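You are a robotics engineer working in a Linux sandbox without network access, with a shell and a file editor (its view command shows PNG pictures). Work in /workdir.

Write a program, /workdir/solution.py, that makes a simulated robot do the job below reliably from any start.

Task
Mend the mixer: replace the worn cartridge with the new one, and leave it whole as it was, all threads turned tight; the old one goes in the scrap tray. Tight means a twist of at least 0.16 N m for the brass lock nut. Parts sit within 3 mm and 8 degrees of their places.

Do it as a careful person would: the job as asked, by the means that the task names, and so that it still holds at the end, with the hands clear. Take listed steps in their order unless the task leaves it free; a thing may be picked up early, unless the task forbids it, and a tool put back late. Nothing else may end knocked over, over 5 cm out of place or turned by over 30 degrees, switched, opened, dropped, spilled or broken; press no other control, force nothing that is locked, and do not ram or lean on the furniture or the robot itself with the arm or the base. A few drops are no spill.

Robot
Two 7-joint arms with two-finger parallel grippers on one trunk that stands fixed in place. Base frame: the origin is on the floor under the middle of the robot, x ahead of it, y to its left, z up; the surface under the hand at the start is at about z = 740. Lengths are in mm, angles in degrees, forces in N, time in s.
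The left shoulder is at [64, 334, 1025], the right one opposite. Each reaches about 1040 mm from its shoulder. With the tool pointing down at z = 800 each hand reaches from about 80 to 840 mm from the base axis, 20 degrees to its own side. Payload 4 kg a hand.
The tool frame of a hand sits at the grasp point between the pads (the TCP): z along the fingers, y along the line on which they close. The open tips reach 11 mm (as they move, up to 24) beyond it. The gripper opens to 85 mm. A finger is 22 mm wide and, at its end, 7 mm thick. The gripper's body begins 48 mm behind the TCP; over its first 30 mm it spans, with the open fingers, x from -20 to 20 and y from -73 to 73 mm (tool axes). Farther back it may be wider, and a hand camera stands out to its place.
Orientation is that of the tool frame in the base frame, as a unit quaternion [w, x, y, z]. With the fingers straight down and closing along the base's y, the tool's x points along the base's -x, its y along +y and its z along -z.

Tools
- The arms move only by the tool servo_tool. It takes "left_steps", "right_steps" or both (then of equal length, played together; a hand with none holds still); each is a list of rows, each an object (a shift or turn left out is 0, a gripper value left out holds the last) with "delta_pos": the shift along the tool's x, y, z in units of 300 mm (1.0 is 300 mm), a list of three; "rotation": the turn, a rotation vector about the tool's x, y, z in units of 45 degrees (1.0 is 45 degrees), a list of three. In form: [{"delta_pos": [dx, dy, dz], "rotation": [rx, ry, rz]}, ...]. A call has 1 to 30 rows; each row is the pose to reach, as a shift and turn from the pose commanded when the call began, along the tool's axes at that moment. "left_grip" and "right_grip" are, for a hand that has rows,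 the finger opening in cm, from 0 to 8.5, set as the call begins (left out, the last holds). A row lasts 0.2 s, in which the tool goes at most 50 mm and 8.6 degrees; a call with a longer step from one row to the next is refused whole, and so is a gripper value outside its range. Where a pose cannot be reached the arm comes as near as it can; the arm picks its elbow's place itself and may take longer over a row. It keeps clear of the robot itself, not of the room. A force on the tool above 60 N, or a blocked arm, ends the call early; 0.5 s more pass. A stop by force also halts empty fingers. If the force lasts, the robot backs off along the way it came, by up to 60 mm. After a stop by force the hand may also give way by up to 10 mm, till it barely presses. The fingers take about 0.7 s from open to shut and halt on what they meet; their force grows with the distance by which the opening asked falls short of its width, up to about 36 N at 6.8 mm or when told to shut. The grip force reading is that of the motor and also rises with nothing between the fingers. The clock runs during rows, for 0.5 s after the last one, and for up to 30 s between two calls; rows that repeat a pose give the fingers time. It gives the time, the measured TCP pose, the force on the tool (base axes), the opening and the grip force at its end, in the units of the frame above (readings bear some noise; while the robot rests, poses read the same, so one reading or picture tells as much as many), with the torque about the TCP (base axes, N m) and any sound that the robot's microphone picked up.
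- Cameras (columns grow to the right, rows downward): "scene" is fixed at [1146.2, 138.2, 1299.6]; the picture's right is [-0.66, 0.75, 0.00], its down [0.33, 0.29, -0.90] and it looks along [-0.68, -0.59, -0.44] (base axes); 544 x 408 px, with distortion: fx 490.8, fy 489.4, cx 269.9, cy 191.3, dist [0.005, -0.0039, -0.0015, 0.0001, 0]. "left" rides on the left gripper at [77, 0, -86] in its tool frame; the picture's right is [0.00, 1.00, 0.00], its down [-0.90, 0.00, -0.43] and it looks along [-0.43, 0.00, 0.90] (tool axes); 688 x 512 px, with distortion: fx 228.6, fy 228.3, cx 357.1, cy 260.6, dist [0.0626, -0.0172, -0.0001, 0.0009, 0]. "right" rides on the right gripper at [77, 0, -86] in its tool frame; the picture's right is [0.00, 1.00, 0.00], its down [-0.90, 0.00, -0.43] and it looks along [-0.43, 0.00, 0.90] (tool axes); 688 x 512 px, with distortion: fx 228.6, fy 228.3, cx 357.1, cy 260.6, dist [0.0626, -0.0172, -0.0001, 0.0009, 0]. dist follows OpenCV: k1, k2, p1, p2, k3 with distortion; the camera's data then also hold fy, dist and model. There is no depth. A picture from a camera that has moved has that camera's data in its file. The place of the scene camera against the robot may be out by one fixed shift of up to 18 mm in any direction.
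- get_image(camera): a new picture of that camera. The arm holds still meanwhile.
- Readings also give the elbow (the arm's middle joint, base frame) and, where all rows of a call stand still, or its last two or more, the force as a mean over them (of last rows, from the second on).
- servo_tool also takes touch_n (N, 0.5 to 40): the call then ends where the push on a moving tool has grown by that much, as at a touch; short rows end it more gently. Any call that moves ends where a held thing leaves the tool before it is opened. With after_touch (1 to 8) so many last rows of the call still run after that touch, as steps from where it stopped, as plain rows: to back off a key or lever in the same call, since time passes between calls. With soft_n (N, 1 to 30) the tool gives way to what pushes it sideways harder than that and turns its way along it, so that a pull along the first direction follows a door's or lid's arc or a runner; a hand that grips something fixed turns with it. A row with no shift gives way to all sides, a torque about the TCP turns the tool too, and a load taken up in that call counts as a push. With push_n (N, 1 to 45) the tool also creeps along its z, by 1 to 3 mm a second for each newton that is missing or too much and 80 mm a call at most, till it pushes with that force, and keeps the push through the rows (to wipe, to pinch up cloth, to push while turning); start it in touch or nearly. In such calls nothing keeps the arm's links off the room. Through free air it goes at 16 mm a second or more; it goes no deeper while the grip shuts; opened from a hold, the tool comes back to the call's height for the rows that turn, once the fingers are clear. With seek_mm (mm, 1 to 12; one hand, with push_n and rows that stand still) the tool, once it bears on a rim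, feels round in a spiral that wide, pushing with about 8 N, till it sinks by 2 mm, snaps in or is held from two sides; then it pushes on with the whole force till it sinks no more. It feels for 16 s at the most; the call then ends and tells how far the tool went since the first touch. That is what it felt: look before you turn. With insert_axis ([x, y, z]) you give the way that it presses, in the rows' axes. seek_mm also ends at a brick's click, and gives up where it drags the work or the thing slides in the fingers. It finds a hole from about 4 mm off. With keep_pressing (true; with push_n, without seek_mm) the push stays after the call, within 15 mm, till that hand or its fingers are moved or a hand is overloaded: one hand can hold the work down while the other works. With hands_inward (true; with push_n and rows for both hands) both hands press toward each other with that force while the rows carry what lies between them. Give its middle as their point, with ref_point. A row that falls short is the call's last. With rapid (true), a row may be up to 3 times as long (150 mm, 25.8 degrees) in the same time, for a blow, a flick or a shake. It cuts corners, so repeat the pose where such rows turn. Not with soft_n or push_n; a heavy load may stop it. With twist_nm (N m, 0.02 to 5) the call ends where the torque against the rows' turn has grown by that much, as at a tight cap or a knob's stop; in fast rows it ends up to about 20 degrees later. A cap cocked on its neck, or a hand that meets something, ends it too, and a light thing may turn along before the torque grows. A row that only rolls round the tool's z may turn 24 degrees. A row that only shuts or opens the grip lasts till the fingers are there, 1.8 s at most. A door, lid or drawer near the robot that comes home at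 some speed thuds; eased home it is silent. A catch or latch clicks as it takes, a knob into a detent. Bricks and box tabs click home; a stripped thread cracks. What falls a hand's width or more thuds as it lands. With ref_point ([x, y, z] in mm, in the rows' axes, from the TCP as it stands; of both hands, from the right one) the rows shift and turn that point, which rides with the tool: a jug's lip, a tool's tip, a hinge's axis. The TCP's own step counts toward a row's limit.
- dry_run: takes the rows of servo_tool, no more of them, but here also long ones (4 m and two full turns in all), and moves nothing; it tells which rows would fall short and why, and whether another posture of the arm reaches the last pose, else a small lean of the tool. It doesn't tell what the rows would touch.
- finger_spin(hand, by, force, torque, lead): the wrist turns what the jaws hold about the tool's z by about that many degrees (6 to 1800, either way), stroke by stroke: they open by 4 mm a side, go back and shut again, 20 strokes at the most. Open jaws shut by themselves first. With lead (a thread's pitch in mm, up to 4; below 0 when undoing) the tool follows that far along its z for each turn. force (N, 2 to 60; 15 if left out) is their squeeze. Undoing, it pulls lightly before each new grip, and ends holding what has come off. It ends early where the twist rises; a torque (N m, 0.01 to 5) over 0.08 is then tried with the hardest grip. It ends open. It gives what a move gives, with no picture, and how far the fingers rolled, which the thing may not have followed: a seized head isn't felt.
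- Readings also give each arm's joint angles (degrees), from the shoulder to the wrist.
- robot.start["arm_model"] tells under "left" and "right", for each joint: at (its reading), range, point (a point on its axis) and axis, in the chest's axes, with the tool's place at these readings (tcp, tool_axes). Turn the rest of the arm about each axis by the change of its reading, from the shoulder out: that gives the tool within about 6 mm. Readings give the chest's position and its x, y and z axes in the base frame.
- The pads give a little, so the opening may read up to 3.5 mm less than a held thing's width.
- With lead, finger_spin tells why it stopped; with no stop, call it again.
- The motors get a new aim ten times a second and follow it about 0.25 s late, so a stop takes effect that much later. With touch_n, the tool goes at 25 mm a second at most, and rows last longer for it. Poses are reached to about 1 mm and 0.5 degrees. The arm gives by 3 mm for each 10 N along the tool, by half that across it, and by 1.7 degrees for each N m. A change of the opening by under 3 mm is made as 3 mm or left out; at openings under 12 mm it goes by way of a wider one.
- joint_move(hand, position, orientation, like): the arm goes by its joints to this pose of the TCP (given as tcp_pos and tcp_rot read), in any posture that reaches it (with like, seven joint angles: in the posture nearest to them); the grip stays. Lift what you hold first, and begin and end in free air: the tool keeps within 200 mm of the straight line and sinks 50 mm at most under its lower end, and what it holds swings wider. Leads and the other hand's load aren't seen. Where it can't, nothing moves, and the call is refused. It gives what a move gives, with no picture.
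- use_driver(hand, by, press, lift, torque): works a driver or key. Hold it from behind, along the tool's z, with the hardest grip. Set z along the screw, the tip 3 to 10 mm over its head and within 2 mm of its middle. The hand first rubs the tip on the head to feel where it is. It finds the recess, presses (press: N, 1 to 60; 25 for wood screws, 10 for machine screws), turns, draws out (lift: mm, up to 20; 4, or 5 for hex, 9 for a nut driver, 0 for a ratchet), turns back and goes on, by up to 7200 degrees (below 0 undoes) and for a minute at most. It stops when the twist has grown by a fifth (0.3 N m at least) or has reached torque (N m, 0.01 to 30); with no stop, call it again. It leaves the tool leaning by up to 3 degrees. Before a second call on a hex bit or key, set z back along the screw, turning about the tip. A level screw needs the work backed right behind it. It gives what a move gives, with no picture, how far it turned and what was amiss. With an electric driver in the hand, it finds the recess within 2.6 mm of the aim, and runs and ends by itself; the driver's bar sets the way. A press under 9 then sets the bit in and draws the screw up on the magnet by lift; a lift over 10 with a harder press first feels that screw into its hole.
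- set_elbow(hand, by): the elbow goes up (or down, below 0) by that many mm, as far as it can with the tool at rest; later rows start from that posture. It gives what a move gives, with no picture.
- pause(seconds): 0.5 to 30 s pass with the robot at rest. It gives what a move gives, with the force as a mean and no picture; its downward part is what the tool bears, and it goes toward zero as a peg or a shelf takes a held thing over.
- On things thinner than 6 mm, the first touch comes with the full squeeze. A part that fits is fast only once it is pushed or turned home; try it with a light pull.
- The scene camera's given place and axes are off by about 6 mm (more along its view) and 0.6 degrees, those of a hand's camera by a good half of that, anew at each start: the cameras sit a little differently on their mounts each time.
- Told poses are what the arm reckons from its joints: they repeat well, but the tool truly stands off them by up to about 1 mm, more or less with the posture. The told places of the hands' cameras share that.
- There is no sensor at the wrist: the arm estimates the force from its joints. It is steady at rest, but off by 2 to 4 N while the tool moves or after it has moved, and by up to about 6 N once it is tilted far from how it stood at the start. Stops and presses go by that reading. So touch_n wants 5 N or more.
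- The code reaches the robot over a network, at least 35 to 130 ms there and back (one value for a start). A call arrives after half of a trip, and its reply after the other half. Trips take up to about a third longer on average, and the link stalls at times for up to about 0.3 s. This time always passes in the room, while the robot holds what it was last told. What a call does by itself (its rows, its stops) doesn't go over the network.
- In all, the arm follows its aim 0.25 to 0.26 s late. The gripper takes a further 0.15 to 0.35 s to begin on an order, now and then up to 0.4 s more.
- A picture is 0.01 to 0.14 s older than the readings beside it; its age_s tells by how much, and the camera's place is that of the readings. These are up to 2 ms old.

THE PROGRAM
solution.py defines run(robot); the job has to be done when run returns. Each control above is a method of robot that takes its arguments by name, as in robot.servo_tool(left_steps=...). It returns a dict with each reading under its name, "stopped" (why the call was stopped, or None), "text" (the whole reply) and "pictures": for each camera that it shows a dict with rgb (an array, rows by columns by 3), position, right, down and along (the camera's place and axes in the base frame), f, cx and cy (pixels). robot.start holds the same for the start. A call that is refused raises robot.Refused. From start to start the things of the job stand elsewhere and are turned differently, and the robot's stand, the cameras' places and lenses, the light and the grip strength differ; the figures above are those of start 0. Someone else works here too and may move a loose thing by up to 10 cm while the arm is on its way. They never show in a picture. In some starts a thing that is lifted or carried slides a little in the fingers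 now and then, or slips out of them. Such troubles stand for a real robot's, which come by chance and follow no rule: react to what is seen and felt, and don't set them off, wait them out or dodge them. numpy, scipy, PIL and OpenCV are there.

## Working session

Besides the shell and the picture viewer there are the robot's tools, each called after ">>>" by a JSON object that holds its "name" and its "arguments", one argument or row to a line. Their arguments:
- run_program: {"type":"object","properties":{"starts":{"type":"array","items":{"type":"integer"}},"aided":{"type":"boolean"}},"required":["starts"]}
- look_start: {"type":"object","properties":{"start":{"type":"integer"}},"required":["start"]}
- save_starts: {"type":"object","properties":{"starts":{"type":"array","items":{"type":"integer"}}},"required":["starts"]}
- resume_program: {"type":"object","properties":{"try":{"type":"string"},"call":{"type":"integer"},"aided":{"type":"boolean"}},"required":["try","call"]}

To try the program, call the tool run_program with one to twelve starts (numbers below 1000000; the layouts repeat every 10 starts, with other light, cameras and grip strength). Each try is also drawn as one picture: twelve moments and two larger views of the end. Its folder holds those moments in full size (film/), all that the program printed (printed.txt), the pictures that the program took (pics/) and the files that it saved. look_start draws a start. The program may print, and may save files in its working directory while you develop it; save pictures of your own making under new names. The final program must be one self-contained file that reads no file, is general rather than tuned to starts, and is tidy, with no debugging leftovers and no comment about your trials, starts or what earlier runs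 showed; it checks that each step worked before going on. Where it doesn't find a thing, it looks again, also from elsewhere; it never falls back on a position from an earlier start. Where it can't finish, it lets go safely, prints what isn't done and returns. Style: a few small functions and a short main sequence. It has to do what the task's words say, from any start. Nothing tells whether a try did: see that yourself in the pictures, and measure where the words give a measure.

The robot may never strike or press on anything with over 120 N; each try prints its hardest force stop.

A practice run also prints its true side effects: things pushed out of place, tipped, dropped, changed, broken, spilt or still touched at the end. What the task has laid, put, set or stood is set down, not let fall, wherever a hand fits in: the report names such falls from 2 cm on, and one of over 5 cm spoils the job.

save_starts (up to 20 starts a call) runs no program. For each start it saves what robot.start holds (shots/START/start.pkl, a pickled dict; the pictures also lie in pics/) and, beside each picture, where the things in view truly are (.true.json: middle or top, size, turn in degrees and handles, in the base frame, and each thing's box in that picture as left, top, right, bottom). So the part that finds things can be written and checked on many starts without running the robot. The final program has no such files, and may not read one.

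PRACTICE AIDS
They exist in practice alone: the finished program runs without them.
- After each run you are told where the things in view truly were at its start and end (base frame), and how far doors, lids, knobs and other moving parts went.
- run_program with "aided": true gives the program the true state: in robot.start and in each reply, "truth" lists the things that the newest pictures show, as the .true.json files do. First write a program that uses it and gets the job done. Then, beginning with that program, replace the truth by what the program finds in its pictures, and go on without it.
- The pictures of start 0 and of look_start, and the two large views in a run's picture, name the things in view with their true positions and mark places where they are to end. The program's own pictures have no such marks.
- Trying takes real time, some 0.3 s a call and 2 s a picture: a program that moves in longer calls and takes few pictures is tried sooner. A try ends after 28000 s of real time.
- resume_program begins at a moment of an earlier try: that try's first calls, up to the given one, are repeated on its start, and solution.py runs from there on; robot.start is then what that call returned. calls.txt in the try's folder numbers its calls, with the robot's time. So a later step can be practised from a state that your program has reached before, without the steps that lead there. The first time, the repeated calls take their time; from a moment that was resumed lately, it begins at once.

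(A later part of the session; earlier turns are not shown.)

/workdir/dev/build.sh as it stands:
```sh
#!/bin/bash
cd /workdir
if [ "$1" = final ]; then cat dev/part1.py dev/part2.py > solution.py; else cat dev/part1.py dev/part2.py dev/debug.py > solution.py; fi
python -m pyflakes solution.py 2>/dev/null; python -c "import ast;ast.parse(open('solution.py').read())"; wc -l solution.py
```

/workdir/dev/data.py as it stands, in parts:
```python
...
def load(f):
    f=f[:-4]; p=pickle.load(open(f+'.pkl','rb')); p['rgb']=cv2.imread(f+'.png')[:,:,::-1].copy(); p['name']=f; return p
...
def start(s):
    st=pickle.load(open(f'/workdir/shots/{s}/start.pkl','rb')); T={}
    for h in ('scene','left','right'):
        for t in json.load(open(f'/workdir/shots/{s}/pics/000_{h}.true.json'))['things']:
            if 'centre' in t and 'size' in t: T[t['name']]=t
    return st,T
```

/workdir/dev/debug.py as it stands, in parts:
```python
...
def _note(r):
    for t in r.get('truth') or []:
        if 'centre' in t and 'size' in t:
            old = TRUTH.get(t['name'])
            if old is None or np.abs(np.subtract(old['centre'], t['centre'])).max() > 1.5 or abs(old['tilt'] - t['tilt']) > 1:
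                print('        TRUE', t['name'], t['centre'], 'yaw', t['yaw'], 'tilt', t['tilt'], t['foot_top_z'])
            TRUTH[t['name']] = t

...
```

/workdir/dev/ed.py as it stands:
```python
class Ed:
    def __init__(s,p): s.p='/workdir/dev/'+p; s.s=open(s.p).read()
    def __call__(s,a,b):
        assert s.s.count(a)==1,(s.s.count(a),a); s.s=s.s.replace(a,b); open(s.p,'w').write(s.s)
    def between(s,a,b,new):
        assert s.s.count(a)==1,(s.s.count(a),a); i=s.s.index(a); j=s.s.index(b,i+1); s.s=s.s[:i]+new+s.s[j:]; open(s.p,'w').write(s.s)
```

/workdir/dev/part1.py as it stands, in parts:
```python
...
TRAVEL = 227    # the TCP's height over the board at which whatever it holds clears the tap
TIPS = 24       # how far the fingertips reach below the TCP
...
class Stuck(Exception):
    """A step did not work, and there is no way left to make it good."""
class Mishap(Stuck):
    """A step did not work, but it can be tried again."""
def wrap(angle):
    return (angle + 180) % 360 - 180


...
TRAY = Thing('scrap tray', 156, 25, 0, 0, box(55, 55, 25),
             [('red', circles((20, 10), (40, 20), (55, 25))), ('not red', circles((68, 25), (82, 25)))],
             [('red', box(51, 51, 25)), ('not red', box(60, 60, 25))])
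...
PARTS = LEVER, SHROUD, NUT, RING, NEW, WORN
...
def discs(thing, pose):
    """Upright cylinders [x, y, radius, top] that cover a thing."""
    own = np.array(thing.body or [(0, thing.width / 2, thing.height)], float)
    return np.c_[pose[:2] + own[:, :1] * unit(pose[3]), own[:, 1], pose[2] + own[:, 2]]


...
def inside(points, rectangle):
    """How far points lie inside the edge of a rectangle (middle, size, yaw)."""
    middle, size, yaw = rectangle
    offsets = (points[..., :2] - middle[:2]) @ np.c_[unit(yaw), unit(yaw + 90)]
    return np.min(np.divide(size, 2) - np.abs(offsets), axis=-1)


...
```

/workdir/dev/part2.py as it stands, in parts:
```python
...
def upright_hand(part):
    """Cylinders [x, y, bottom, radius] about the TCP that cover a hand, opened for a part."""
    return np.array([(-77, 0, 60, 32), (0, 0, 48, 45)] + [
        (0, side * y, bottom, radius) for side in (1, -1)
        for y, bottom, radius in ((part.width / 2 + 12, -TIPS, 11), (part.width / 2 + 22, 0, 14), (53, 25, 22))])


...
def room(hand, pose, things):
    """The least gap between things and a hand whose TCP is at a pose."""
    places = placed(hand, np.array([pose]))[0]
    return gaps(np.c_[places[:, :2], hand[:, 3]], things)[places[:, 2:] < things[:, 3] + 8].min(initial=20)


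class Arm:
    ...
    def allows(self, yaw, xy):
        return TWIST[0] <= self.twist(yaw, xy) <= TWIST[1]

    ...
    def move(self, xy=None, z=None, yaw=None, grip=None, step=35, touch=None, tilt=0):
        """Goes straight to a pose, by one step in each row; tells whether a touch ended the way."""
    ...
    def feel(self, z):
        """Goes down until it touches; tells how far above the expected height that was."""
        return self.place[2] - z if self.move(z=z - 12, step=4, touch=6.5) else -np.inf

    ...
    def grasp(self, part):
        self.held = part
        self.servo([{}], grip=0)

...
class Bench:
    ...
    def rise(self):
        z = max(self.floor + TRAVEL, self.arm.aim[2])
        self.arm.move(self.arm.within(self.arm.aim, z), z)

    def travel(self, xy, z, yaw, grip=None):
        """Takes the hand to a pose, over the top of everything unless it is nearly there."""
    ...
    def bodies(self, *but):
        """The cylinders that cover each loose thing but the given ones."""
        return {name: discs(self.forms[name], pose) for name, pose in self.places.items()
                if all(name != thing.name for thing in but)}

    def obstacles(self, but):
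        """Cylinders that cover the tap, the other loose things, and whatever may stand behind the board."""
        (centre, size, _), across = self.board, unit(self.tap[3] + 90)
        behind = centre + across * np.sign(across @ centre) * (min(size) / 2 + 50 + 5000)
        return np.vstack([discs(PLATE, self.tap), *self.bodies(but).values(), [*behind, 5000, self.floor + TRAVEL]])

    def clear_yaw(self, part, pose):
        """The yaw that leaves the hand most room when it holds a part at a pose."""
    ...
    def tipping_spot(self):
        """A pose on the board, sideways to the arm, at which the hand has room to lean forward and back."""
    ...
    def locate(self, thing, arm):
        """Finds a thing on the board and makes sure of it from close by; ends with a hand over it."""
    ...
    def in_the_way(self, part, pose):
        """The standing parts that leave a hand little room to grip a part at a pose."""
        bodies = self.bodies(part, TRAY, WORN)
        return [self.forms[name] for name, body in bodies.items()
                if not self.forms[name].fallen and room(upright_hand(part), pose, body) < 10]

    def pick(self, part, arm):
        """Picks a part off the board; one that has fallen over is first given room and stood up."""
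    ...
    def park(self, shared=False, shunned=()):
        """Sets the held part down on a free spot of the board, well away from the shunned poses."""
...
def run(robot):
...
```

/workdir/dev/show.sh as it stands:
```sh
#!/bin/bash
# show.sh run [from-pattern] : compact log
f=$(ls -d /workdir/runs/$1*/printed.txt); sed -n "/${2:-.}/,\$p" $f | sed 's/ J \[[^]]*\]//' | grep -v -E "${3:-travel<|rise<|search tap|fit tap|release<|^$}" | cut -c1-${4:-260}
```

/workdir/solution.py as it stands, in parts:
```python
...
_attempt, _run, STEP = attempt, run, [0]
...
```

```bash
cd /workdir; X='search|fit |^$|rest<|turn_nut|roll<'; echo "## 60"; dev/show.sh 031_start60 'INJECT drop of lock' "$X" 200 | head -62;  echo "## 63"; dev/show.sh 031_start63 'tipping_spot' 'travel<|rise<|search|fit |^$' 200 | sed -n '28,62p'
```

```text
## 60
INJECT drop of lock nut at [ 644.8 -406.3  977.8]
[525.9] travel<view_tap r [ 672.6 -347.   978.2] yaw 45.4 F [ 1.2 -1.6  0.8] T 0.10 open 56.8 {'right_grip': 5.7}  ['heard: thud']
Trying again: the lock nut is not in the fingers.
[527.1] release r [ 672.6 -347.1  978.2] yaw 45.4 F [ 1.1 -1.6  0.7] T 0.09 open 68.0 {'right_grip': 6.8}  
[528.0] travel<view_tap r [ 672.1 -346.   977.6] yaw 45.4 F [ 0.8 -1.3  1. ] T 0.08 open 68.0 {'right_grip': 6.8}  
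        TRUE brass lock nut [541.0, -479.0, 774.0] yaw 46.0 tilt 90 [741.0, 807.0]
[528.0] look v037_view_tap_lift_off
[530.5] lift_off<take r [ 673.  -346.2  957.9] yaw 45.4 F [ 0.8 -1.1 -0.3] T 0.11 open 68.0   
[533.6] lift_off<take r [ 673.  -346.2  900.1] yaw 45.4 F [ 0.8 -2.8 -0.1] T 0.18 open 68.0 {'touch_n': 10}  
[535.5] grasp<lift_off r [ 673.  -346.2  900.4] yaw 45.4 F [ 0.7 -2.8  0.2] T 0.17 open 34.7 {'right_grip': 0.0}  
[536.8] release<lift_off r [ 673.  -346.2  900.4] yaw 45.4 F [ 0.8 -2.9  0.1] T 0.17 open 68.0 {'right_grip': 6.8}  
[538.2] rise<travel r [ 673.3 -346.5  978.5] yaw 45.3 F [-0.5 -1.4 -0.4] T 0.00 open 68.0   
[541.3] travel<locate r [ 663.2 -294.5  997.7] yaw 135.1 F [ 2.3 -1.3  1.1] T 0.09 open 68.0   
[541.3] look v038_locate_pick
      . spot lock nut-lying [ 541.6 -479.1  751.1  134.8] 0.87 ERR [ 0.6 -0.1 10.1] tilt 90.0 (2.9s)
[549.1] travel<hover r [ 541.9 -479.   977.7] yaw -65.1 F [0.6 0.3 0.8] T -0.01 open 70.7 {'right_grip': 7.0}  
[550.7] travel<hover r [ 540.8 -478.9  838.1] yaw -65.3 F [ 0.3 -1.3  1. ] T -0.03 open 70.7   
[550.7] look v039_inspect_locate
      . spot lock nut-lying [ 539.5 -479.1  751.1  135. ] 0.90 ERR [-1.5 -0.1 10.1] tilt 90.0 (1.4s)
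[554.0] rise<travel r [ 541.2 -478.7  978.1] yaw -65.3 F [ 0.2 -0.3  1. ] T 0.11 open 70.7   
[558.8] travel<pick r [ 540.1 -478.4  977.7] yaw 135.0 F [ 0.1 -1.1 -1. ] T 0.01 open 70.7   
[560.3] travel<pick r [ 539.1 -478.6  837.9] yaw 135.1 F [ 0.6 -1.4  2.2] T 0.17 open 70.7   
[563.5] pick<take r [ 539.  -479.5  778.9] yaw 135.1 F [-0.1 -2.7 -0.6] T 0.08 open 70.7 {'touch_n': 10}  
[569.0] grasp<pick r [ 539.7 -479.   780.9] yaw 135.0 F [ 0.9 -1.2  2.1] T 0.12 open 49.3 {'right_grip': 0.0}  
[570.4] pick<take r [ 539.4 -478.6  808.5] yaw 135.0 F [ 0.7 -0.7 -2.4] T -0.07 open 49.3   
      . tipping_spot [ 485.4 -348.3  751.1 -132. ] r 430 tw 230 room 20 (2.3s)
[574.4] rise<travel r [ 539.5 -479.3  977.4] yaw 135.0 F [ 0.9 -1.7 -2. ] T 0.12 open 49.6   
[577.5] travel<tip_over r [ 485.  -348.4  977.7] yaw -131.8 F [ 0.5 -0.3 -3.2] T -0.05 open 49.6   
[579.3] travel<tip_over r [ 485.5 -348.2  808.5] yaw -131.8 F [ 0.4 -0.4 -2.1] T 0.07 open 49.6   
[581.4] feel<new r [ 486.2 -347.9  790.7] yaw -131.9 F [-0.2 -1.3  1.9] T 0.17 open 49.6 {'touch_n': 6.5} STOP row 8 (right hand): TOUCH 
      . feel 11.6 
[582.5] release<tip_over r [ 485.8 -348.1  789.8] yaw -132.0 F [ 1.2 -0.4  0.1] T 0.12 open 58.8 {'right_grip': 5.8}  
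[584.7] tip_over<pick r [ 485.2 -348.9  780.2] yaw -132.5 tilt 51 F [-2.2 -2.   4.5] T 0.08 open 58.8   
[590.2] grasp<tip_over r [ 485.3 -349.3  783.2] yaw -131.0 tilt 52 F [-1.9 -1.3 10.6] T 0.14 open 50.3 {'right_grip': 0.0}  
[591.4] tip_over<pick r [ 485.2 -348.1  819.8] yaw -133.6 tilt 52 F [-1.7 -2.8 -2.7] T -0.02 open 50.0   
[594.3] tip_over<pick r [ 485.7 -348.6  819.6] yaw -132.4 tilt -33 F [ 1.5 -0.5 -1.9] T 0.01 open 49.6   
[596.6] tip_over<pick r [ 486.2 -348.8  797.2] yaw -132.6 tilt -33 F [ 2.6 -0.3 -0.7] T -0.05 open 49.6 {'touch_n': 6.5} STOP row 9 (right hand): TOUCH 
[597.8] release<tip_over r [ 486.2 -348.9  797.2] yaw -132.6 tilt -33 F [ 2.1 -1.3 -0.3] T -0.04 open 68.0 {'right_grip': 6.8}  
[599.1] tip_over<pick r [ 485.4 -349.1  891.4] yaw -132.1 tilt -33 F [ 1.7 -0.7  0.8] T -0.04 open 68.0   
[600.8] rise<travel r [ 485.4 -349.2  979. ] yaw -132.2 F [-0.8 -1.9  0.3] T 0.02 open 68.0   
[605.9] travel<hover r [ 485.  -348.2  978.5] yaw 61.5 F [1.  0.4 0.8] T 0.13 open 71.1 {'right_grip': 7.0}  
[607.4] travel<hover r [ 485.4 -348.3  977.7] yaw 29.9 F [ 1.  -1.6  0.2] T 0.12 open 71.1 {'right_grip': 7.0}  
[609.0] travel<hover r [ 484.8 -348.8  837.3] yaw 30.0 F [ 1.7 -2.9 -1. ] T 0.07 open 71.1   
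        TRUE brass lock nut [480.0, -351.0, 772.0] yaw 82.0 tilt 180 [751.0, 793.0]
        TRUE worn cartridge [588.0, -301.0, 769.0] yaw 123.0 tilt 90 [746.0, 791.0]
        TRUE scrap tray [488.0, -460.0, 763.0] yaw -43.0 tilt 0 [751.0, 776.0]
[609.0] look v040_inspect_locate
      . spot lock nut-upturned [ 479.8 -351.8  751.1   29.9] 0.94 ERR [-0.2 -0.8  0.1] tilt 180.0 (1.3s)
[611.6] travel<pick r [ 479.5 -352.4  837.4] yaw 45.3 F [-0.5 -1.   0.3] T 0.10 open 71.1   
[614.8] pick<take r [ 479.7 -351.9  779.1] yaw 45.2 F [-0.1 -0.5 -0.5] T 0.19 open 71.1 {'touch_n': 10}  
[616.6] grasp<pick r [ 479.4 -351.7  779.2] yaw 45.3 F [ 0.5 -0.7 -0.6] T 0.15 open 47.3 {'right_grip': 0.0}  
[617.9] pick<take r [ 479.9 -352.3  809.3] yaw 45.3 F [-1.  -1.5 -1.9] T 0.11 open 47.3   
      . tipping_spot [ 485.4 -348.3  751.1 -132. ] r 430 tw 230 room 20 (2.2s)
[621.9] rise<travel r [ 480.  -351.9  978. ] yaw 45.3 F [-0.2 -2.4 -0.9] T 0.07 open 47.3   
[626.8] travel<tip_over r [ 484.3 -348.6  977.9] yaw -148.0 F [ 0.4 -1.5 -1.4] T 0.08 open 47.3   
[628.0] travel<tip_over r [ 485.4 -348.1  977.8] yaw -132.2 F [-0.3 -1.1 -2.5] T -0.01 open 47.3   
[629.7] travel<tip_over r [ 485.5 -348.6  808.9] yaw -131.7 F [ 1.3 -1.3 -0.1] T 0.08 open 47.3   
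[632.3] feel<new r [ 484.7 -348.3  779. ] yaw -131.7 F [ 0.8 -0.6 -0.4] T 0.16 open 47.3 {'touch_n': 6.5} STOP row 10 (right hand): TOUCH 
      . feel -0.1 
[633.5] release<tip_over r [ 484.8 -348.4  779.1] yaw -131.7 F [ 1.1 -0.6  0.2] T 0.17 open 58.5 {'right_grip': 5.8}  
[635.6] tip_over<pick r [ 485.5 -348.3  779.8] yaw -131.8 tilt 52 F [-1.8 -2.9  0.1] T 0.00 open 58.5   
[637.5] grasp<tip_over r [ 485.4 -348.2  779.4] yaw -132.3 tilt 52 F [-1.  -3.3 -1. ] T 0.18 open 46.9 {'right_grip': 0.0}  
## 63
[313.0] tip_over<pick r [ 429.6 -185.6  890.6] yaw 132.1 tilt -33 F [-1.3 -0.9 -0.2] T 0.04 open 68.0   
        TRUE brass lock nut [429.0, -184.0, 772.0] yaw 80.0 tilt 180 [751.0, 793.0]
[321.5] look v020_inspect_locate
      . spot lock nut-upturned [ 428.4 -181.2  750.4  -69.3] 0.92 ERR [-0.6  2.8 -0.6] tilt 180.0 (1.6s)
[331.3] pick<take r [ 428.3 -181.5  778.3] yaw -89.5 F [-3.  -2.1 -1.5] T 0.11 open 70.7 {'touch_n': 10}  
[333.2] grasp<pick r [ 428.2 -181.4  778.4] yaw -89.5 F [-2.8 -2.  -1.5] T 0.13 open 46.7 {'right_grip': 0.0}  
[334.5] pick<take r [ 428.8 -181.8  808.7] yaw -89.5 F [-0.9 -1.8 -2.8] T 0.03 open 46.7   
      . tipping_spot [ 429.6 -185.4  750.4 -228. ] r 400 tw 110 room 8 (2.2s)
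Trying again: the lock nut is not in the fingers.
[339.8] release r [ 427.6 -181.2  945.7] yaw -89.4 F [-1.3 -1.  -0.5] T 0.08 open 68.8 {'right_grip': 6.8}  
[341.4]  r [ 427.5 -181.1  977.6] yaw -89.5 F [-1.9 -0.8  0.2] T 0.05 open 68.8   
        TRUE brass lock nut [442.0, -183.0, 772.0] yaw 79.0 tilt 180 [751.0, 793.0]
[347.7] look v021_view_tap_lift_off
[350.4] lift_off<take r [571.   30.5 957.4] yaw 90.6 F [-1.1  0.4 -0.2] T 0.01 open 68.8   
[353.5] lift_off<take r [571.3  30.3 899.4] yaw 90.6 F [-0.9  0.2 -0.2] T 0.17 open 68.8 {'touch_n': 10}  
[354.9] grasp<lift_off r [571.3  30.3 899.8] yaw 90.6 F [-1.   0.2 -0.3] T 0.17 open 35.0 {'right_grip': 0.0}  
[356.3] release<lift_off r [571.3  30.3 899.8] yaw 90.6 F [-0.8  0.2 -0.3] T 0.17 open 68.0 {'right_grip': 6.8}  
[360.8] look v022_locate_pick
      . spot lock nut-upturned [ 445.5 -179.1  750.4 -124.1] 0.84 ERR [ 3.5  3.9 -0.6] tilt 180.0 (2.7s)
[370.1] look v023_inspect_locate
      . spot lock nut-upturned [ 441.7 -182.1  750.4  -30.1] 0.94 ERR [-0.3  0.9 -0.6] tilt 180.0 (1.2s)
[380.1] pick<take r [ 441.7 -181.7  778.2] yaw -74.5 F [-0.6  0.7 -0.7] T 0.25 open 70.7 {'touch_n': 10}  
[382.0] grasp<pick r [ 441.4 -181.9  778.2] yaw -74.5 F [-0.4  1.  -0.9] T 0.10 open 47.5 {'right_grip': 0.0}  
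[383.4] pick<take r [ 441.1 -182.1  808.3] yaw -74.5 F [-1.7 -1.3 -2.6] T 0.12 open 47.5   
      . tipping_spot [ 429.6 -185.4  750.4 -228. ] r 400 tw 110 room 8 (2.3s)
[396.6] feel<new r [ 429.8 -185.4  778.4] yaw 131.8 F [-1.7 -1.  -2.8] T 0.19 open 47.5 {'touch_n': 6.5} STOP row 10 (right hand): TOUCH 
      . feel 0.0 
[397.8] release<tip_over r [ 430.  -185.4  778.5] yaw 131.8 F [-1.6 -1.1 -1.1] T 0.16 open 58.1 {'right_grip': 5.8}  
[400.1] tip_over<pick r [ 430.3 -185.3  778.5] yaw 131.9 tilt 52 F [-0.5  0.7 -4.7] T 0.03 open 58.1   
[401.8] grasp<tip_over r [ 429.9 -184.8  778.8] yaw 132.0 tilt 52 F [-0.4  1.  -5. ] T 0.02 open 47.1 {'right_grip': 0.0}  
[403.0] tip_over<pick r [ 430.2 -184.9  820.4] yaw 131.9 tilt 52 F [-0.3  0.8 -6.5] T -0.08 open 47.1   
[405.9] tip_over<pick r [ 429.9 -185.1  820.4] yaw 131.8 tilt -33 F [-1.7 -1.2 -1.9] T -0.04 open 47.1   
[409.1] tip_over<pick r [ 430.2 -184.9  776.7] yaw 131.8 tilt -33 F [-1.5 -1.2  1. ] T 0.05 open 47.1 {'touch_n': 6.5} STOP row 13 (right hand): TOUCH 
[410.3] release<tip_over r [ 430.1 -184.9  776.6] yaw 131.8 tilt -33 F [-1.6 -1.1  0.7] T 0.04 open 68.4 {'right_grip': 6.8}  
[411.8] tip_over<pick r [ 429.2 -185.   890.8] yaw 132.0 tilt -33 F [-1.3 -1.5  0.1] T 0.07 open 68.4   
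```

```bash
cd /workdir; cat dev/drop.py | head -40; grep -n RESUME runs/02[3-7]*/solution.py | grep -v "None\|if RESUME\|k = int\|pickle" | head; for r in 031_start60 031_start61 031_start64 029_start66 029_start63 029_start61; do echo $r; grep -n "thud\|left the tool" runs/$r/printed.txt | cut -c1-60 | tr '\n' ';'; echo; done; sed -n 1,5p runs/031_start60/calls.txt | cut -c1-200
```

```text
def _drop(bench, part, target, rng):
    arm = bench.arm
    mode = rng.random()
    if mode < 0.25 and apart(arm.aim, bench.tap) < 5:
        arm.move(z=rng.uniform(max(bench.seat(part) + part.hold + 15, 925), bench.floor + TRAVEL - 5))
        d, how = np.array([0, 0, 10.]), 'over tap'
    else:
        bench.rise()
        way = target[:2] - arm.aim[:2]
        arm.move(arm.aim[:2] + rng.uniform(0, 0.8) * way)
        d, how = np.r_[35 * way / np.linalg.norm(way), 0], 'on way'
    back = arm.aim_turn.inv()
    arm.held = None
    at = arm.aim.copy()
    arm.servo([{'delta_pos': (back.apply(d * k) / 300).tolist()} for k in range(1, 5)], grip=part.width + 8)
    arm.settle()
    bench.travel(at[:2] + d[:2] + 40 * unit(bench.stance()) * 0, bench.floor + TRAVEL + 40, bench.tap[3] + 90, 85)
    arm.look()
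    t = TRUTH[NAMES.get(part.name, part.name)]
    uv = (np.array(t['centre'][:2]) - bench.tap[:2]) @ np.c_[unit(bench.tap[3]), unit(bench.tap[3] + 90)]
    uv0 = (at[:2] - bench.tap[:2]) @ np.c_[unit(bench.tap[3]), unit(bench.tap[3] + 90)]
    print(f"DROP {part.name:15s} {how:8s} from {uv0} z {at[2]:.0f} dir {wrap(heading(d) - bench.tap[3]):.0f} -> {uv} z {t['foot_top_z']} tilt {t['tilt']} yaw {t['yaw']}")
    return t

def _closeups(bench, part, t, rng):
    c = np.array(t['centre'][:2])
    for k in range(2):
        z = t['foot_top_z'][1] + 50 if apart(c, bench.tap) > 150 else bench.floor + TRAVEL
        if not bench.arm.reaches(c, z): return
        yaw = bench.arm.azimuth(c) + rng.uniform(40, 320)
        bench.travel(c, z, yaw, part.width + 22)
        bench.arm.look()

def run(robot):
    _note(robot.start); robot = Proxy(robot)
    rng = np.random.default_rng(int(robot.start['pictures']['left']['rgb'].sum()))
    bench = Bench(robot)
    prepare(bench, None)
    for part in (LEVER, SHROUD, NUT, RING, WORN, NEW):
031_start60
216:[249.2] travel<hover r [ 489.5 -496.4  977.7] yaw 45.3 F;319:[374.0] travel<view_tap r [ 597.3 -350.4  977.5] yaw 115;453:[525.9] travel<view_tap r [ 672.6 -347.   978.2] yaw 45.;
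031_start61
164:[196.3] travel<set_down l [431.5 411.3 979.1] yaw -89.5 ;206:[251.1] rise<travel l [462.8 336.  958.2] yaw -44.6 F [ ;
031_start64
163:[188.4] travel<set_down l [410.7  69.1 977.3] yaw -104.7;263:[301.3] travel<hover l [ 492.6 -109.3  977.6] yaw 89.8 F;668:[706.0] travel<view_tap l [463.6 101.7 978. ] yaw 153.0 ;
029_start66
219:[266.2] travel<hover r [ 340.6 -643.4  977. ] yaw 45.5 F;
029_start63
257:[291.3] travel<hover r [ 550.4 -267.8  977.5] yaw 90.2 F;
029_start61
163:[192.8] travel<set_down l [432.  410.8 979.3] yaw -89.8 ;260:[297.5] travel<hover l [520.9 -73.9 978.6] yaw 90.0 F [ ;294:[340.1] rise<travel l [553.2  50.2 956.3] yaw -121.7 F [;356:[426.2] rise<travel l [474.1 507.5 977.9] yaw 90.3 F [ 2;428:[503.4] travel<view_tap l [522.  181.4 978.4] yaw 90.3 F;
1 3.1 s joint_move
2 16.5 s joint_move
3 22.3 s servo_tool
4 26.4 s servo_tool
5 26.4 s get_image
```

```bash
cd /workdir/dev; cat > e14.py <<'E'
from ed import Ed
e = Ed('part1.py')
e("""def unit(angle):""", """def aligned(angle, like):
    \"\"\"An angle or its opposite, whichever is nearer to another.\"\"\"
    return like + wrap(2 * (angle - like)) / 2


def unit(angle):""")
e = Ed('part2.py')
e("lever[3] + wrap(2 * (plate[3] - lever[3])) / 2]", "aligned(plate[3], lever[3])]")
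e("found[3] = self.tap[3] + wrap(2 * (found[3] - self.tap[3])) / 2", "found[3] = aligned(found[3], self.tap[3])")
e("askew = abs(wrap(2 * (yaw - self.tap[3]))) / 2", "askew = abs(aligned(yaw - self.tap[3], 0))")
e("*[[*pose[:2], 60, self.floor] for pose in shunned]])", "*[discs(part, pose) for pose in shunned]])")
e("""    def park(self, shared=False, shunned=()):
        \"\"\"Sets the held part down on a free spot of the board, well away from the shunned poses.\"\"\"
        part, shunned = self.arm.held, list(shunned)
""", """    def park(self, shared=False):
        \"\"\"Sets the held part down on a free spot of the board.\"\"\"
        part, shunned = self.arm.held, []
""")
e.between("    def in_the_way(", "        arm, form, pose = self.arm, self.arm.held, self.tipping_spot()", '''    def pick(self, part, arm):
        """Picks a part off the board; one that has fallen over is first rolled clear and stood up."""
        top = 0
        for _ in range(12):
            pose, form = self.locate(part, arm), self.forms[part.name]
            if form.fallen and part.height < part.width:  # the ends of a short part look alike
                pose[3] = aligned(pose[3], top)
            if form.fallen and form.marks and self.roll_clear(form, pose):
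                continue
            self.lift(form, pose)
            if not form.fallen:
                return
            top = self.tip_over(backward=abs(self.held_turn) > 90)
        raise Stuck(f'the {part.name} could not be stood up')

    def lift(self, part, pose):
        """Grips the part that the hand is over, and raises it a little."""
        arm, yaw = self.arm, self.clear_yaw(part, pose)
        self.travel(pose, arm.aim[2] if abs(wrap(yaw - arm.aim_yaw)) < 20 else self.floor + TRAVEL, yaw)
        if arm.move(z=pose[2] + part.hold, step=5, touch=10):
            raise Mishap(f'the fingers met something on their way to the {part.name}')
        arm.grasp(part)
        arm.move(z=arm.aim[2] + 30, step=10)
        self.held_turn = wrap(pose[3] - arm.yaw)
        del self.places[part.name]

    def roll_clear(self, part, pose):
        """Rolls a lying part a little under the fingertips if that makes room to grip it; tells whether it did."""
        arm, hand, things, across = self.arm, upright_hand(part), self.obstacles(but=part), unit(pose[3] + 90)

        def worth(shift):
            place = pose + [*shift * across, 0, 0]
            grip = [*place[:2], place[2] + part.hold, self.clear_yaw(part, place)]
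            return min(room(hand, grip, things), inside(place, self.board) - 20, 0) - abs(shift) / 10
        way = np.sign(max(range(-60, 61, 20), key=worth)) * across
        if way.any():
            yaw = max((yaw for yaw in pose[3] + [90, -90] if arm.allows(yaw, pose)),
                      key=lambda yaw: room(hand, [*pose[:2], pose[2] + part.height + TIPS, yaw], things))
            self.travel(pose[:2] - 8 * way, self.floor + TRAVEL, yaw, grip=0)
            if abs(arm.feel(pose[2] + part.height + TIPS)) < 8:
                arm.move(z=arm.place[2] - 2)
                arm.move(pose[:2] + 28 * way, step=4)
            self.places[part.name] = pose + [*18 * way, 0, 0]
            self.rise()
        return way.any()

    def tip_over(self, backward):
        """Raises the held part's end away from the camera, or the other; tells where its underside then faces."""
''')
e("        arm.move(z=self.floor + 140, tilt=last)\n", "        arm.move(z=self.floor + 140, tilt=last)\n        return pose[3] + 180 * backward\n")
e("""        others = [] if thing is TRAY else self.bodies(thing, TRAY).values()
""", """        others = [] if thing is TRAY else self.bodies(thing, TRAY)
""")
e("""        return {name: discs(self.forms[name], pose) for name, pose in self.places.items()
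                if all(name != thing.name for thing in but)}
""", """        return [discs(self.forms[name], pose) for name, pose in self.places.items() if all(name != one.name for one in but)]
""")
e("*self.bodies(but).values(),", "*self.bodies(but),")
e("for yaw in pose[3] + [90, -90] if", "for yaw in (pose[3] + 90, pose[3] - 90) if")

e = Ed('debug.py')
e("            for a, m in zip(bench.arms, arms): a.mount = m\n", "            for a, m in zip(bench.arms, arms): a.mount = m\n            bench.forms = {t.name: t for t in (*PARTS, TRAY)}; vars(bench).pop('variations', 0)\n            if RESUME_FIX: RESUME_FIX(bench)\n")
e("RESUME = None\n", "RESUME = RESUME_FIX = None\n")
e("def run(robot):\n    _note(robot.start);", "def run(robot):\n    if 'arm_model' not in robot.start: robot.start['arm_model'] = pickle.load(open('/workdir/shots/0/start.pkl', 'rb'))['arm_model']\n    _note(robot.start);")
E
python e14.py; cd /workdir; for r in "031_start60 525.9" "031_start61 254.2" "031_start64 706.0" "029_start66 266.2" "029_start63 291.3" "029_start61 503.4"; do set -- $r; echo $1; grep -A3 " $2 s" runs/$1/calls.txt | tr '\n' ';'; echo; done
```

```text
031_start60
250 525.9 s servo_tool;251 527.1 s servo_tool;252 528.0 s servo_tool;253 528.1 s get_image;
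031_start61
108 254.2 s servo_tool;109 259.3 s servo_tool;110 261.7 s servo_tool;111 261.9 s get_image;
031_start64
319 706.0 s servo_tool;320 707.2 s servo_tool;321 709.6 s servo_tool;322 709.7 s get_image;
029_start66
116 266.2 s servo_tool;117 267.6 s servo_tool;118 268.5 s servo_tool;119 271.1 s servo_tool;
029_start63
133 291.3 s servo_tool;134 292.5 s servo_tool;135 295.0 s servo_tool;136 296.0 s servo_tool;
029_start61
232 503.4 s servo_tool;233 504.7 s servo_tool;234 505.7 s servo_tool;235 505.8 s get_image;
```

```bash
cd /workdir; cat > dev/res.sh <<'E'
#!/bin/bash
# res.sh RUN STATE [LAST_STEP]
cd /workdir; dev/build.sh
cat >> solution.py <<F
RESUME = '$1/state$2.pkl'
_attempt2 = attempt
def attempt(bench, step, part):
    if STEP[0] >= ${3:-$((10#$2))}: return
    return _attempt2(bench, step, part)
F
E
chmod +x dev/res.sh; dev/res.sh 031_start60 10
```

```text
1097 solution.py
```

>>> {"name": "resume_program", "arguments": {
  "try": "031_start60",
  "call": 253,
  "aided": true
}}

```text
start 60: the program ran to its end; ended at 810 s after 89 calls; force stops 0; side effects: none; picture: runs/032_start60/film.png
truly, at the start (base frame, mm): new cartridge middle [477.0, -357.0, 796.0], turned -7.0 degrees; tap lever middle [699.0, -320.0, 913.0], turned -135.0 degrees; chrome shroud middle [672.0, -347.0, 877.0], turned -135.0 degrees; scrap tray top [465.0, -513.0, 755.0], turned 30.0 degrees; blue work board middle [662.0, -294.0, 745.0], turned -135.0 degrees; mixer tap body middle [699.0, -321.0, 809.0], turned -135.0 degrees
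truly, at the end (base frame, mm): new cartridge middle [673.0, -347.0, 872.0], turned -52.0 degrees; tap lever middle [609.0, -231.0, 763.0], turned -135.0 degrees; brass lock nut middle [673.0, -347.0, 875.0], turned 102.0 degrees; chrome shroud middle [693.0, -148.0, 775.0], turned -120.0 degrees; worn cartridge middle [467.0, -511.0, 800.0], turned 147.0 degrees; scrap tray top [465.0, -514.0, 755.0], turned 30.0 degrees; scrap tray middle [465.0, -514.0, 763.0], turned -150.0 degrees
```

```bash
cd /workdir; dev/show.sh 032_start60 'step 10' 'search|fit |^$|rest<|turn_nut|roll<|rise<|travel<' 170 | head -64; dev/res.sh 031_start61 04
```

```text
=== [0] step 10 after call 0: put_on lock nut
        TRUE brass lock nut [541.0, -479.0, 774.0] yaw 46.0 tilt 90 [741.0, 807.0]
[531.4] look v001_inspect_locate
      . spot lock nut-lying [ 542.1 -479.5  751.1  135.2] 0.89 ERR [ 1.1 -0.5 10.1] tilt 90.0 (1.5s)
[542.7] look v002_inspect_locate
      . spot lock nut-lying [ 538.9 -480.8  751.1  134.7] 0.91 ERR [-2.1 -1.8 10.1] tilt 90.0 (1.6s)
[558.9] feel<new r [ 533.  -486.6  863. ] yaw 44.9 F [ 0.3 -1.2 -0.6] T 0.03 open 0.0 {'touch_n': 6.5}  
[562.0] feel<new r [ 533.5 -486.1  821.6] yaw 44.9 F [-0.5 -0.9  0.7] T -0.02 open 0.0 {'touch_n': 6.5} STOP row 13 (right hand): TOUCH 
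      . feel -1.5 
[563.0] roll_clear<pick r [ 533.6 -486.2  821.5] yaw 44.9 F [-1.2 -0.6  3.5] T 0.00 open 0.0   
[565.5] roll_clear<pick r [ 559.8 -460.5  821.5] yaw 44.9 F [ 0.7 -0.4  2.5] T 0.06 open 0.0   
        TRUE brass lock nut [554.0, -466.0, 775.0] yaw 46.0 tilt 90 [747.0, 803.0]
[575.1] look v003_inspect_locate
      . spot lock nut-lying [ 551.  -468.4  751.1  136.6] 0.93 ERR [-3.  -2.4  4.1] tilt 90.0 (1.6s)
[591.3] feel<new r [ 545.1 -474.5  862.3] yaw 46.8 F [ 1.6 -1.3  0.9] T 0.19 open 0.0 {'touch_n': 6.5}  
[594.4] feel<new r [ 545.  -474.5  821.5] yaw 46.8 F [-0.6 -1.2  0.4] T 0.07 open 0.0 {'touch_n': 6.5} STOP row 13 (right hand): TOUCH 
      . feel -1.6 
[595.4] roll_clear<pick r [ 545.2 -474.6  821.4] yaw 46.8 F [-1.  -1.1  3. ] T 0.08 open 0.0   
[598.2] roll_clear<pick r [ 571.5 -448.1  821.3] yaw 46.3 F [0.2 0.4 5.4] T 0.17 open 0.0   
        TRUE brass lock nut [567.0, -453.0, 774.0] yaw 46.0 tilt 90 [741.0, 807.0]
[607.6] look v004_inspect_locate
      . spot lock nut-lying [ 569.9 -449.6  751.1  135.1] 0.94 ERR [ 2.9  3.4 10.1] tilt 90.0 (1.6s)
[620.8] lift<pick r [ 570.1 -449.4  833.5] yaw -44.8 F [ 0.5 -1.7  0.3] T 0.10 open 70.0 {'touch_n': 10}  
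[623.8] lift<pick r [ 569.9 -449.6  778.3] yaw -44.8 F [ 0.5 -2.   1.7] T 0.23 open 70.0 {'touch_n': 10}  
[625.6] grasp<lift r [ 569.6 -449.5  778.7] yaw -44.9 F [-0.2 -2.5  1.3] T 0.02 open 46.2 {'right_grip': 0.0}  
[627.0] lift<pick r [ 569.6 -449.9  808.8] yaw -44.9 F [ 0.7 -1.3 -1.4] T 0.05 open 46.2   
      . tipping_spot [ 485.4 -348.3  751.1 -132. ] r 430 tw 230 room 20 (2.1s)
[638.0] feel<new r [ 485.  -348.   778.7] yaw -131.9 F [ 0.3 -1.3  2.1] T 0.15 open 46.2 {'touch_n': 6.5} STOP row 10 (right hand): TOUCH 
      . feel -0.4 
[639.2] release<tip_over r [ 485.  -348.   778.7] yaw -131.9 F [ 1.1 -1.   1.1] T 0.17 open 58.1 {'right_grip': 5.8}  
[641.3] tip_over<pick r [ 485.3 -348.   779.6] yaw -131.9 tilt 52 F [-0.5 -2.6  0. ] T 0.20 open 58.1   
[643.0] grasp<tip_over r [ 485.5 -347.9  778.9] yaw -132.0 tilt 52 F [-0.3 -2.9  0.5] T 0.23 open 46.9 {'right_grip': 0.0}  
[644.1] tip_over<pick r [ 484.9 -348.   821. ] yaw -132.0 tilt 52 F [-0.2 -3.4 -2.4] T 0.15 open 46.9   
[647.1] tip_over<pick r [ 485.4 -347.4  821. ] yaw -131.9 tilt -33 F [ 1.5 -0.8 -1.6] T 0.10 open 46.9   
[650.4] tip_over<pick r [ 485.6 -347.8  774.9] yaw -131.9 tilt -33 F [ 1.  -1.6  1.4] T -0.01 open 46.9 {'touch_n': 6.5} STOP row 14 (right hand): TOUCH 
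[651.6] release<tip_over r [ 485.6 -347.8  774.9] yaw -131.9 tilt -33 F [ 1.2 -1.6  0.9] T -0.03 open 68.3 {'right_grip': 6.8}  
[653.1] tip_over<pick r [ 485.9 -347.1  891.8] yaw -132.0 tilt -33 F [ 1.6 -0.8 -0.4] T -0.05 open 68.3   
        TRUE brass lock nut [484.0, -350.0, 772.0] yaw -77.0 tilt 0 [751.0, 793.0]
[659.6] look v005_inspect_locate
      . spot lock nut [ 483.8 -349.4  751.1  -44.4] 1.00 ERR [-0.2  0.6  0.1] tilt 0.0 (1.6s)
[672.9] lift<pick r [ 483.4 -348.9  833.3] yaw -134.6 F [-0.3 -1.7  0.9] T 0.01 open 71.1 {'touch_n': 10}  
[675.4] lift<pick r [ 483.3 -349.1  788.9] yaw -134.5 F [ 0.2 -1.9  0.8] T 0.14 open 71.1 {'touch_n': 10}  
[677.2] grasp<lift r [ 483.6 -349.5  789.2] yaw -134.6 F [ 1.6 -1.8  0.3] T 0.15 open 46.9 {'right_grip': 0.0}  
[678.6] lift<pick r [ 483.3 -349.5  819. ] yaw -134.6 F [ 0.7 -2.5 -1. ] T 0.07 open 46.9   
        TRUE brass lock nut [673.0, -347.0, 962.0] yaw 103.0 tilt 0 [940.0, 983.0]
[686.4] look v006_view_tap_put_on
[693.5] feel<new r [ 672.4 -347.1  900.6] yaw 45.5 F [ 0.7 -1.7  0.4] T 0.20 open 46.9 {'touch_n': 6.5} STOP row 23 (right hand): TOUCH 
      . feel -0.2 
[784.0] screw_home<put_on r [ 672.8 -346.9  893.4] yaw 133.8 F [-0.2 -0.2  0.3] T 0.10 open 70.4 {'by': 900, 'lead': 2, 'force': 20, 'torque': 0.3} STOP the twist at the 
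[796.5] screw_home<put_on r [ 672.8 -346.9  893.7] yaw 134.6 F [ 0.4 -1.2  0.6] T 0.05 open 70.4 {'by': 900, 'lead': 2, 'force': 20, 'torque': 0.3} STOP the twist at the 
[798.1] put_on r [ 672.8 -347.   978. ] yaw 134.6 F [ 2.4 -0.7  0. ] T 0.05 open 70.4   
        TRUE brass lock nut [673.0, -347.0, 875.0] yaw 102.0 tilt 0 [854.0, 896.0]
[801.2] look v007_view_tap_put_on
      . on_tap lock nut True 0.98 
The mixer is mended.
                                                                                                                                                                          
1097 solution.py
```

>>> {"name": "resume_program", "arguments": {
  "try": "031_start61",
  "call": 111,
  "aided": true
}}

```text
start 61: the program ran to its end; ended at 669 s after 165 calls; force stops 0; side effects: none; picture: runs/033_start61/film.png
truly, at the start (base frame, mm): new cartridge middle [399.0, 22.0, 796.0], turned -100.0 degrees; tap lever middle [521.0, 218.0, 913.0], turned -90.0 degrees; chrome shroud middle [521.0, 180.0, 877.0], turned -90.0 degrees; scrap tray top [514.0, -68.0, 755.0], turned -134.0 degrees; scrap tray middle [514.0, -68.0, 763.0], turned 46.0 degrees; mixer tap body middle [521.0, 217.0, 809.0], turned -90.0 degrees
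truly, at the end (base frame, mm): new cartridge middle [399.0, 22.0, 796.0], turned -100.0 degrees; thrust ring middle [522.0, 180.0, 887.0], turned -90.0 degrees; tap lever middle [401.0, 298.0, 763.0], turned -89.0 degrees; brass lock nut middle [507.0, 358.0, 775.0], turned -63.0 degrees; chrome shroud middle [392.0, 161.0, 775.0], turned -50.0 degrees; worn cartridge middle [522.0, 180.0, 872.0], turned -90.0 degrees; scrap tray top [514.0, -68.0, 755.0], turned -134.0 degrees
```

```bash
cd /workdir; dev/show.sh 033_start61 'step 4' 'search|fit |^$|rest<|turn_nut|roll<|rise<|travel<' 170 | head -64; dev/res.sh 029_start66 06 7
```

```text
=== [0] step 4 after call 0: take_off lock nut
        TRUE brass lock nut [507.0, 358.0, 775.0] yaw -63.0 tilt 90 [741.0, 808.0]
[262.9] look v001_view_tap_lift_off
[265.9] lift_off<take l [521.8 181.4 958.9] yaw 90.4 F [ 1.5 -0.9  0.3] T -0.10 open 68.4   
[269.6] lift_off<take l [521.7 180.9 892.6] yaw 90.4 F [ 0.2 -0.6  0. ] T 0.22 open 68.4 {'touch_n': 10}  
[271.9] grasp<lift_off l [521.7 180.8 893. ] yaw 90.4 F [ 0.3 -0.5  0.5] T 0.22 open 34.8 {'left_grip': 0.0}  
[273.4] release<lift_off l [521.7 180.8 893. ] yaw 90.4 F [ 0.4 -0.6  0.2] T 0.23 open 68.0 {'left_grip': 6.8}  
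[278.0] look v002_locate_pick
      . spot lock nut None 0.00  (3.3s)
[284.1] look v003_locate_pick
      . spot lock nut None 0.00  (2.8s)
[290.9] look v004_locate_pick
      . spot lock nut-lying [509.3 359.9 751.7  26. ] 0.93 ERR [ 2.3  1.9 10.7] tilt 90.0 (2.7s)
[299.3] look v005_inspect_locate
      . spot lock nut-lying [509.1 356.6 751.7  24.6] 0.94 ERR [ 2.1 -1.4 10.7] tilt 90.0 (1.5s)
[315.3] feel<new l [512. 350. 880.] yaw 114.7 F [-0.7  1.3 -0.3] T -0.02 open 0.0 {'touch_n': 6.5} STOP row 27 (left hand): TOUCH 
      . feel 56.3 
[324.7] look v006_inspect_locate
      . spot lock nut-lying [508.9 356.8 751.7  24.1] 0.91 ERR [ 1.9 -1.2 10.7] tilt 90.0 (1.7s)
[331.2] look v007_inspect_locate
      . spot lock nut-lying [509.  356.8 751.7  24.4] 0.94 ERR [ 2.  -1.2 10.7] tilt 90.0 (1.2s)
[346.6] feel<new l [512.5 350.7 879.5] yaw 114.5 F [0.1 0.1 0.2] T -0.10 open 0.0 {'touch_n': 6.5} STOP row 27 (left hand): TOUCH 
      . feel 55.8 
[356.1] look v008_inspect_locate
      . spot lock nut-lying [508.8 356.8 751.7  24. ] 0.91 ERR [ 1.8 -1.2 10.7] tilt 90.0 (1.8s)
[362.7] look v009_inspect_locate
      . spot lock nut-lying [509.2 356.8 751.7  24.3] 0.94 ERR [ 2.2 -1.2 10.7] tilt 90.0 (1.3s)
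[378.7] feel<new l [512.3 351.6 878.1] yaw 114.7 F [0.8 2.3 1. ] T -0.04 open 0.0 {'touch_n': 6.5} STOP row 28 (left hand): TOUCH 
      . feel 54.4 
[388.3] look v010_inspect_locate
      . spot lock nut-lying [508.9 356.9 751.7  24.4] 0.91 ERR [ 1.9 -1.1 10.7] tilt 90.0 (1.5s)
[394.9] look v011_inspect_locate
      . spot lock nut-lying [509.1 356.8 751.7  24. ] 0.94 ERR [ 2.1 -1.2 10.7] tilt 90.0 (1.3s)
[410.4] feel<new l [512.2 349.7 880.1] yaw 114.2 F [-1.3  0.   0.1] T -0.10 open 0.0 {'touch_n': 6.5} STOP row 27 (left hand): TOUCH 
      . feel 56.4 
[420.0] look v012_inspect_locate
      . spot lock nut-lying [508.5 357.1 751.7  24.4] 0.91 ERR [ 1.5 -0.9 10.7] tilt 90.0 (1.4s)
[426.2] look v013_inspect_locate
      . spot lock nut-lying [509.  356.9 751.7  24.3] 0.94 ERR [ 2.  -1.1 10.7] tilt 90.0 (1.6s)
[442.3] feel<new l [512.2 350.7 879.5] yaw 114.2 F [-0.2  2.2  0.5] T -0.03 open 0.0 {'touch_n': 6.5} STOP row 27 (left hand): TOUCH 
      . feel 55.8 
[452.2] look v014_inspect_locate
      . spot lock nut-lying [508.7 357.  751.7  24.1] 0.91 ERR [ 1.7 -1.  10.7] tilt 90.0 (1.5s)
[458.5] look v015_inspect_locate
      . spot lock nut-lying [509.2 356.8 751.7  24.2] 0.94 ERR [ 2.2 -1.2 10.7] tilt 90.0 (1.4s)
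[474.7] feel<new l [512.1 353.1 876. ] yaw 114.2 F [ 0.8 -1.  -1.3] T -0.20 open 0.0 {'touch_n': 6.5} STOP row 28 (left hand): TOUCH 
      . feel 52.3 
[484.3] look v016_inspect_locate
      . spot lock nut-lying [508.8 356.7 751.7  24.3] 0.91 ERR [ 1.8 -1.3 10.7] tilt 90.0 (1.4s)
[490.5] look v017_inspect_locate
      . spot lock nut-lying [509.2 356.5 751.7  24.2] 0.94 ERR [ 2.2 -1.5 10.7] tilt 90.0 (1.4s)
[506.4] feel<new l [511.9 350.  880. ] yaw 114.1 F [ 0.6  0.8 -0.2] T -0.03 open 0.0 {'touch_n': 6.5} STOP row 27 (left hand): TOUCH 
      . feel 56.3 
[515.9] look v018_inspect_locate
      . spot lock nut-lying [509.  357.  751.7  24.5] 0.91 ERR [ 2.  -1.  10.7] tilt 90.0 (1.5s)
[522.2] look v019_inspect_locate
      . spot lock nut-lying [508.9 356.8 751.7  24. ] 0.94 ERR [ 1.9 -1.2 10.7] tilt 90.0 (1.5s)
[538.2] feel<new l [512.7 350.1 880.1] yaw 113.9 F [-0.1  0.8 -1.4] T 0.00 open 0.0 {'touch_n': 6.5} STOP row 27 (left hand): TOUCH 
      . feel 56.4 
[547.5] look v020_inspect_locate
      . spot lock nut-lying [508.7 357.1 751.7  24.3] 0.90 ERR [ 1.7 -0.9 10.7] tilt 90.0 (1.4s)
[553.9] look v021_inspect_locate
      . spot lock nut-lying [509.1 356.7 751.7  24.1] 0.94 ERR [ 2.1 -1.3 10.7] tilt 90.0 (1.6s)
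[570.1] feel<new l [511.5 352.5 876.5] yaw 114.1 F [-0.3 -0.1  0.3] T 0.04 open 0.0 {'touch_n': 6.5} STOP row 28 (left hand): TOUCH 
1097 solution.py
```

>>> {"name": "resume_program", "arguments": {
  "try": "029_start66",
  "call": 118,
  "aided": true
}}

```text
start 66: the program ran to its end; ended at 478 s after 89 calls; force stops 0; side effects: mixer worn was dropped, not set down; picture: runs/034_start66/film.png
truly, at the start (base frame, mm): new cartridge middle [375.0, -446.0, 796.0], turned 24.0 degrees; tap lever middle [593.0, -426.0, 913.0], turned -135.0 degrees; chrome shroud middle [566.0, -453.0, 877.0], turned -135.0 degrees; scrap tray top [336.0, -648.0, 755.0], turned 45.0 degrees; scrap tray middle [336.0, -648.0, 763.0], turned -135.0 degrees; mixer tap body middle [593.0, -427.0, 809.0], turned -135.0 degrees; blue work board middle [556.0, -400.0, 745.0], turned -135.0 degrees
truly, at the end (base frame, mm): new cartridge middle [376.0, -446.0, 796.0], turned 24.0 degrees; thrust ring middle [417.0, -510.0, 755.0], turned -86.0 degrees; tap lever middle [504.0, -336.0, 763.0], turned -134.0 degrees; brass lock nut middle [588.0, -252.0, 772.0], turned 169.0 degrees; chrome shroud middle [501.0, -620.0, 775.0], turned -137.0 degrees; worn cartridge middle [489.0, -558.0, 769.0], turned -37.0 degrees; scrap tray top [337.0, -648.0, 755.0], turned 45.0 degrees; scrap tray middle [337.0, -648.0, 763.0], turned -135.0 degrees; mixer tap body middle [593.0, -427.0, 809.0], turned -135.0 degrees; blue work board middle [556.0, -400.0, 745.0], turned -135.0 degrees
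```

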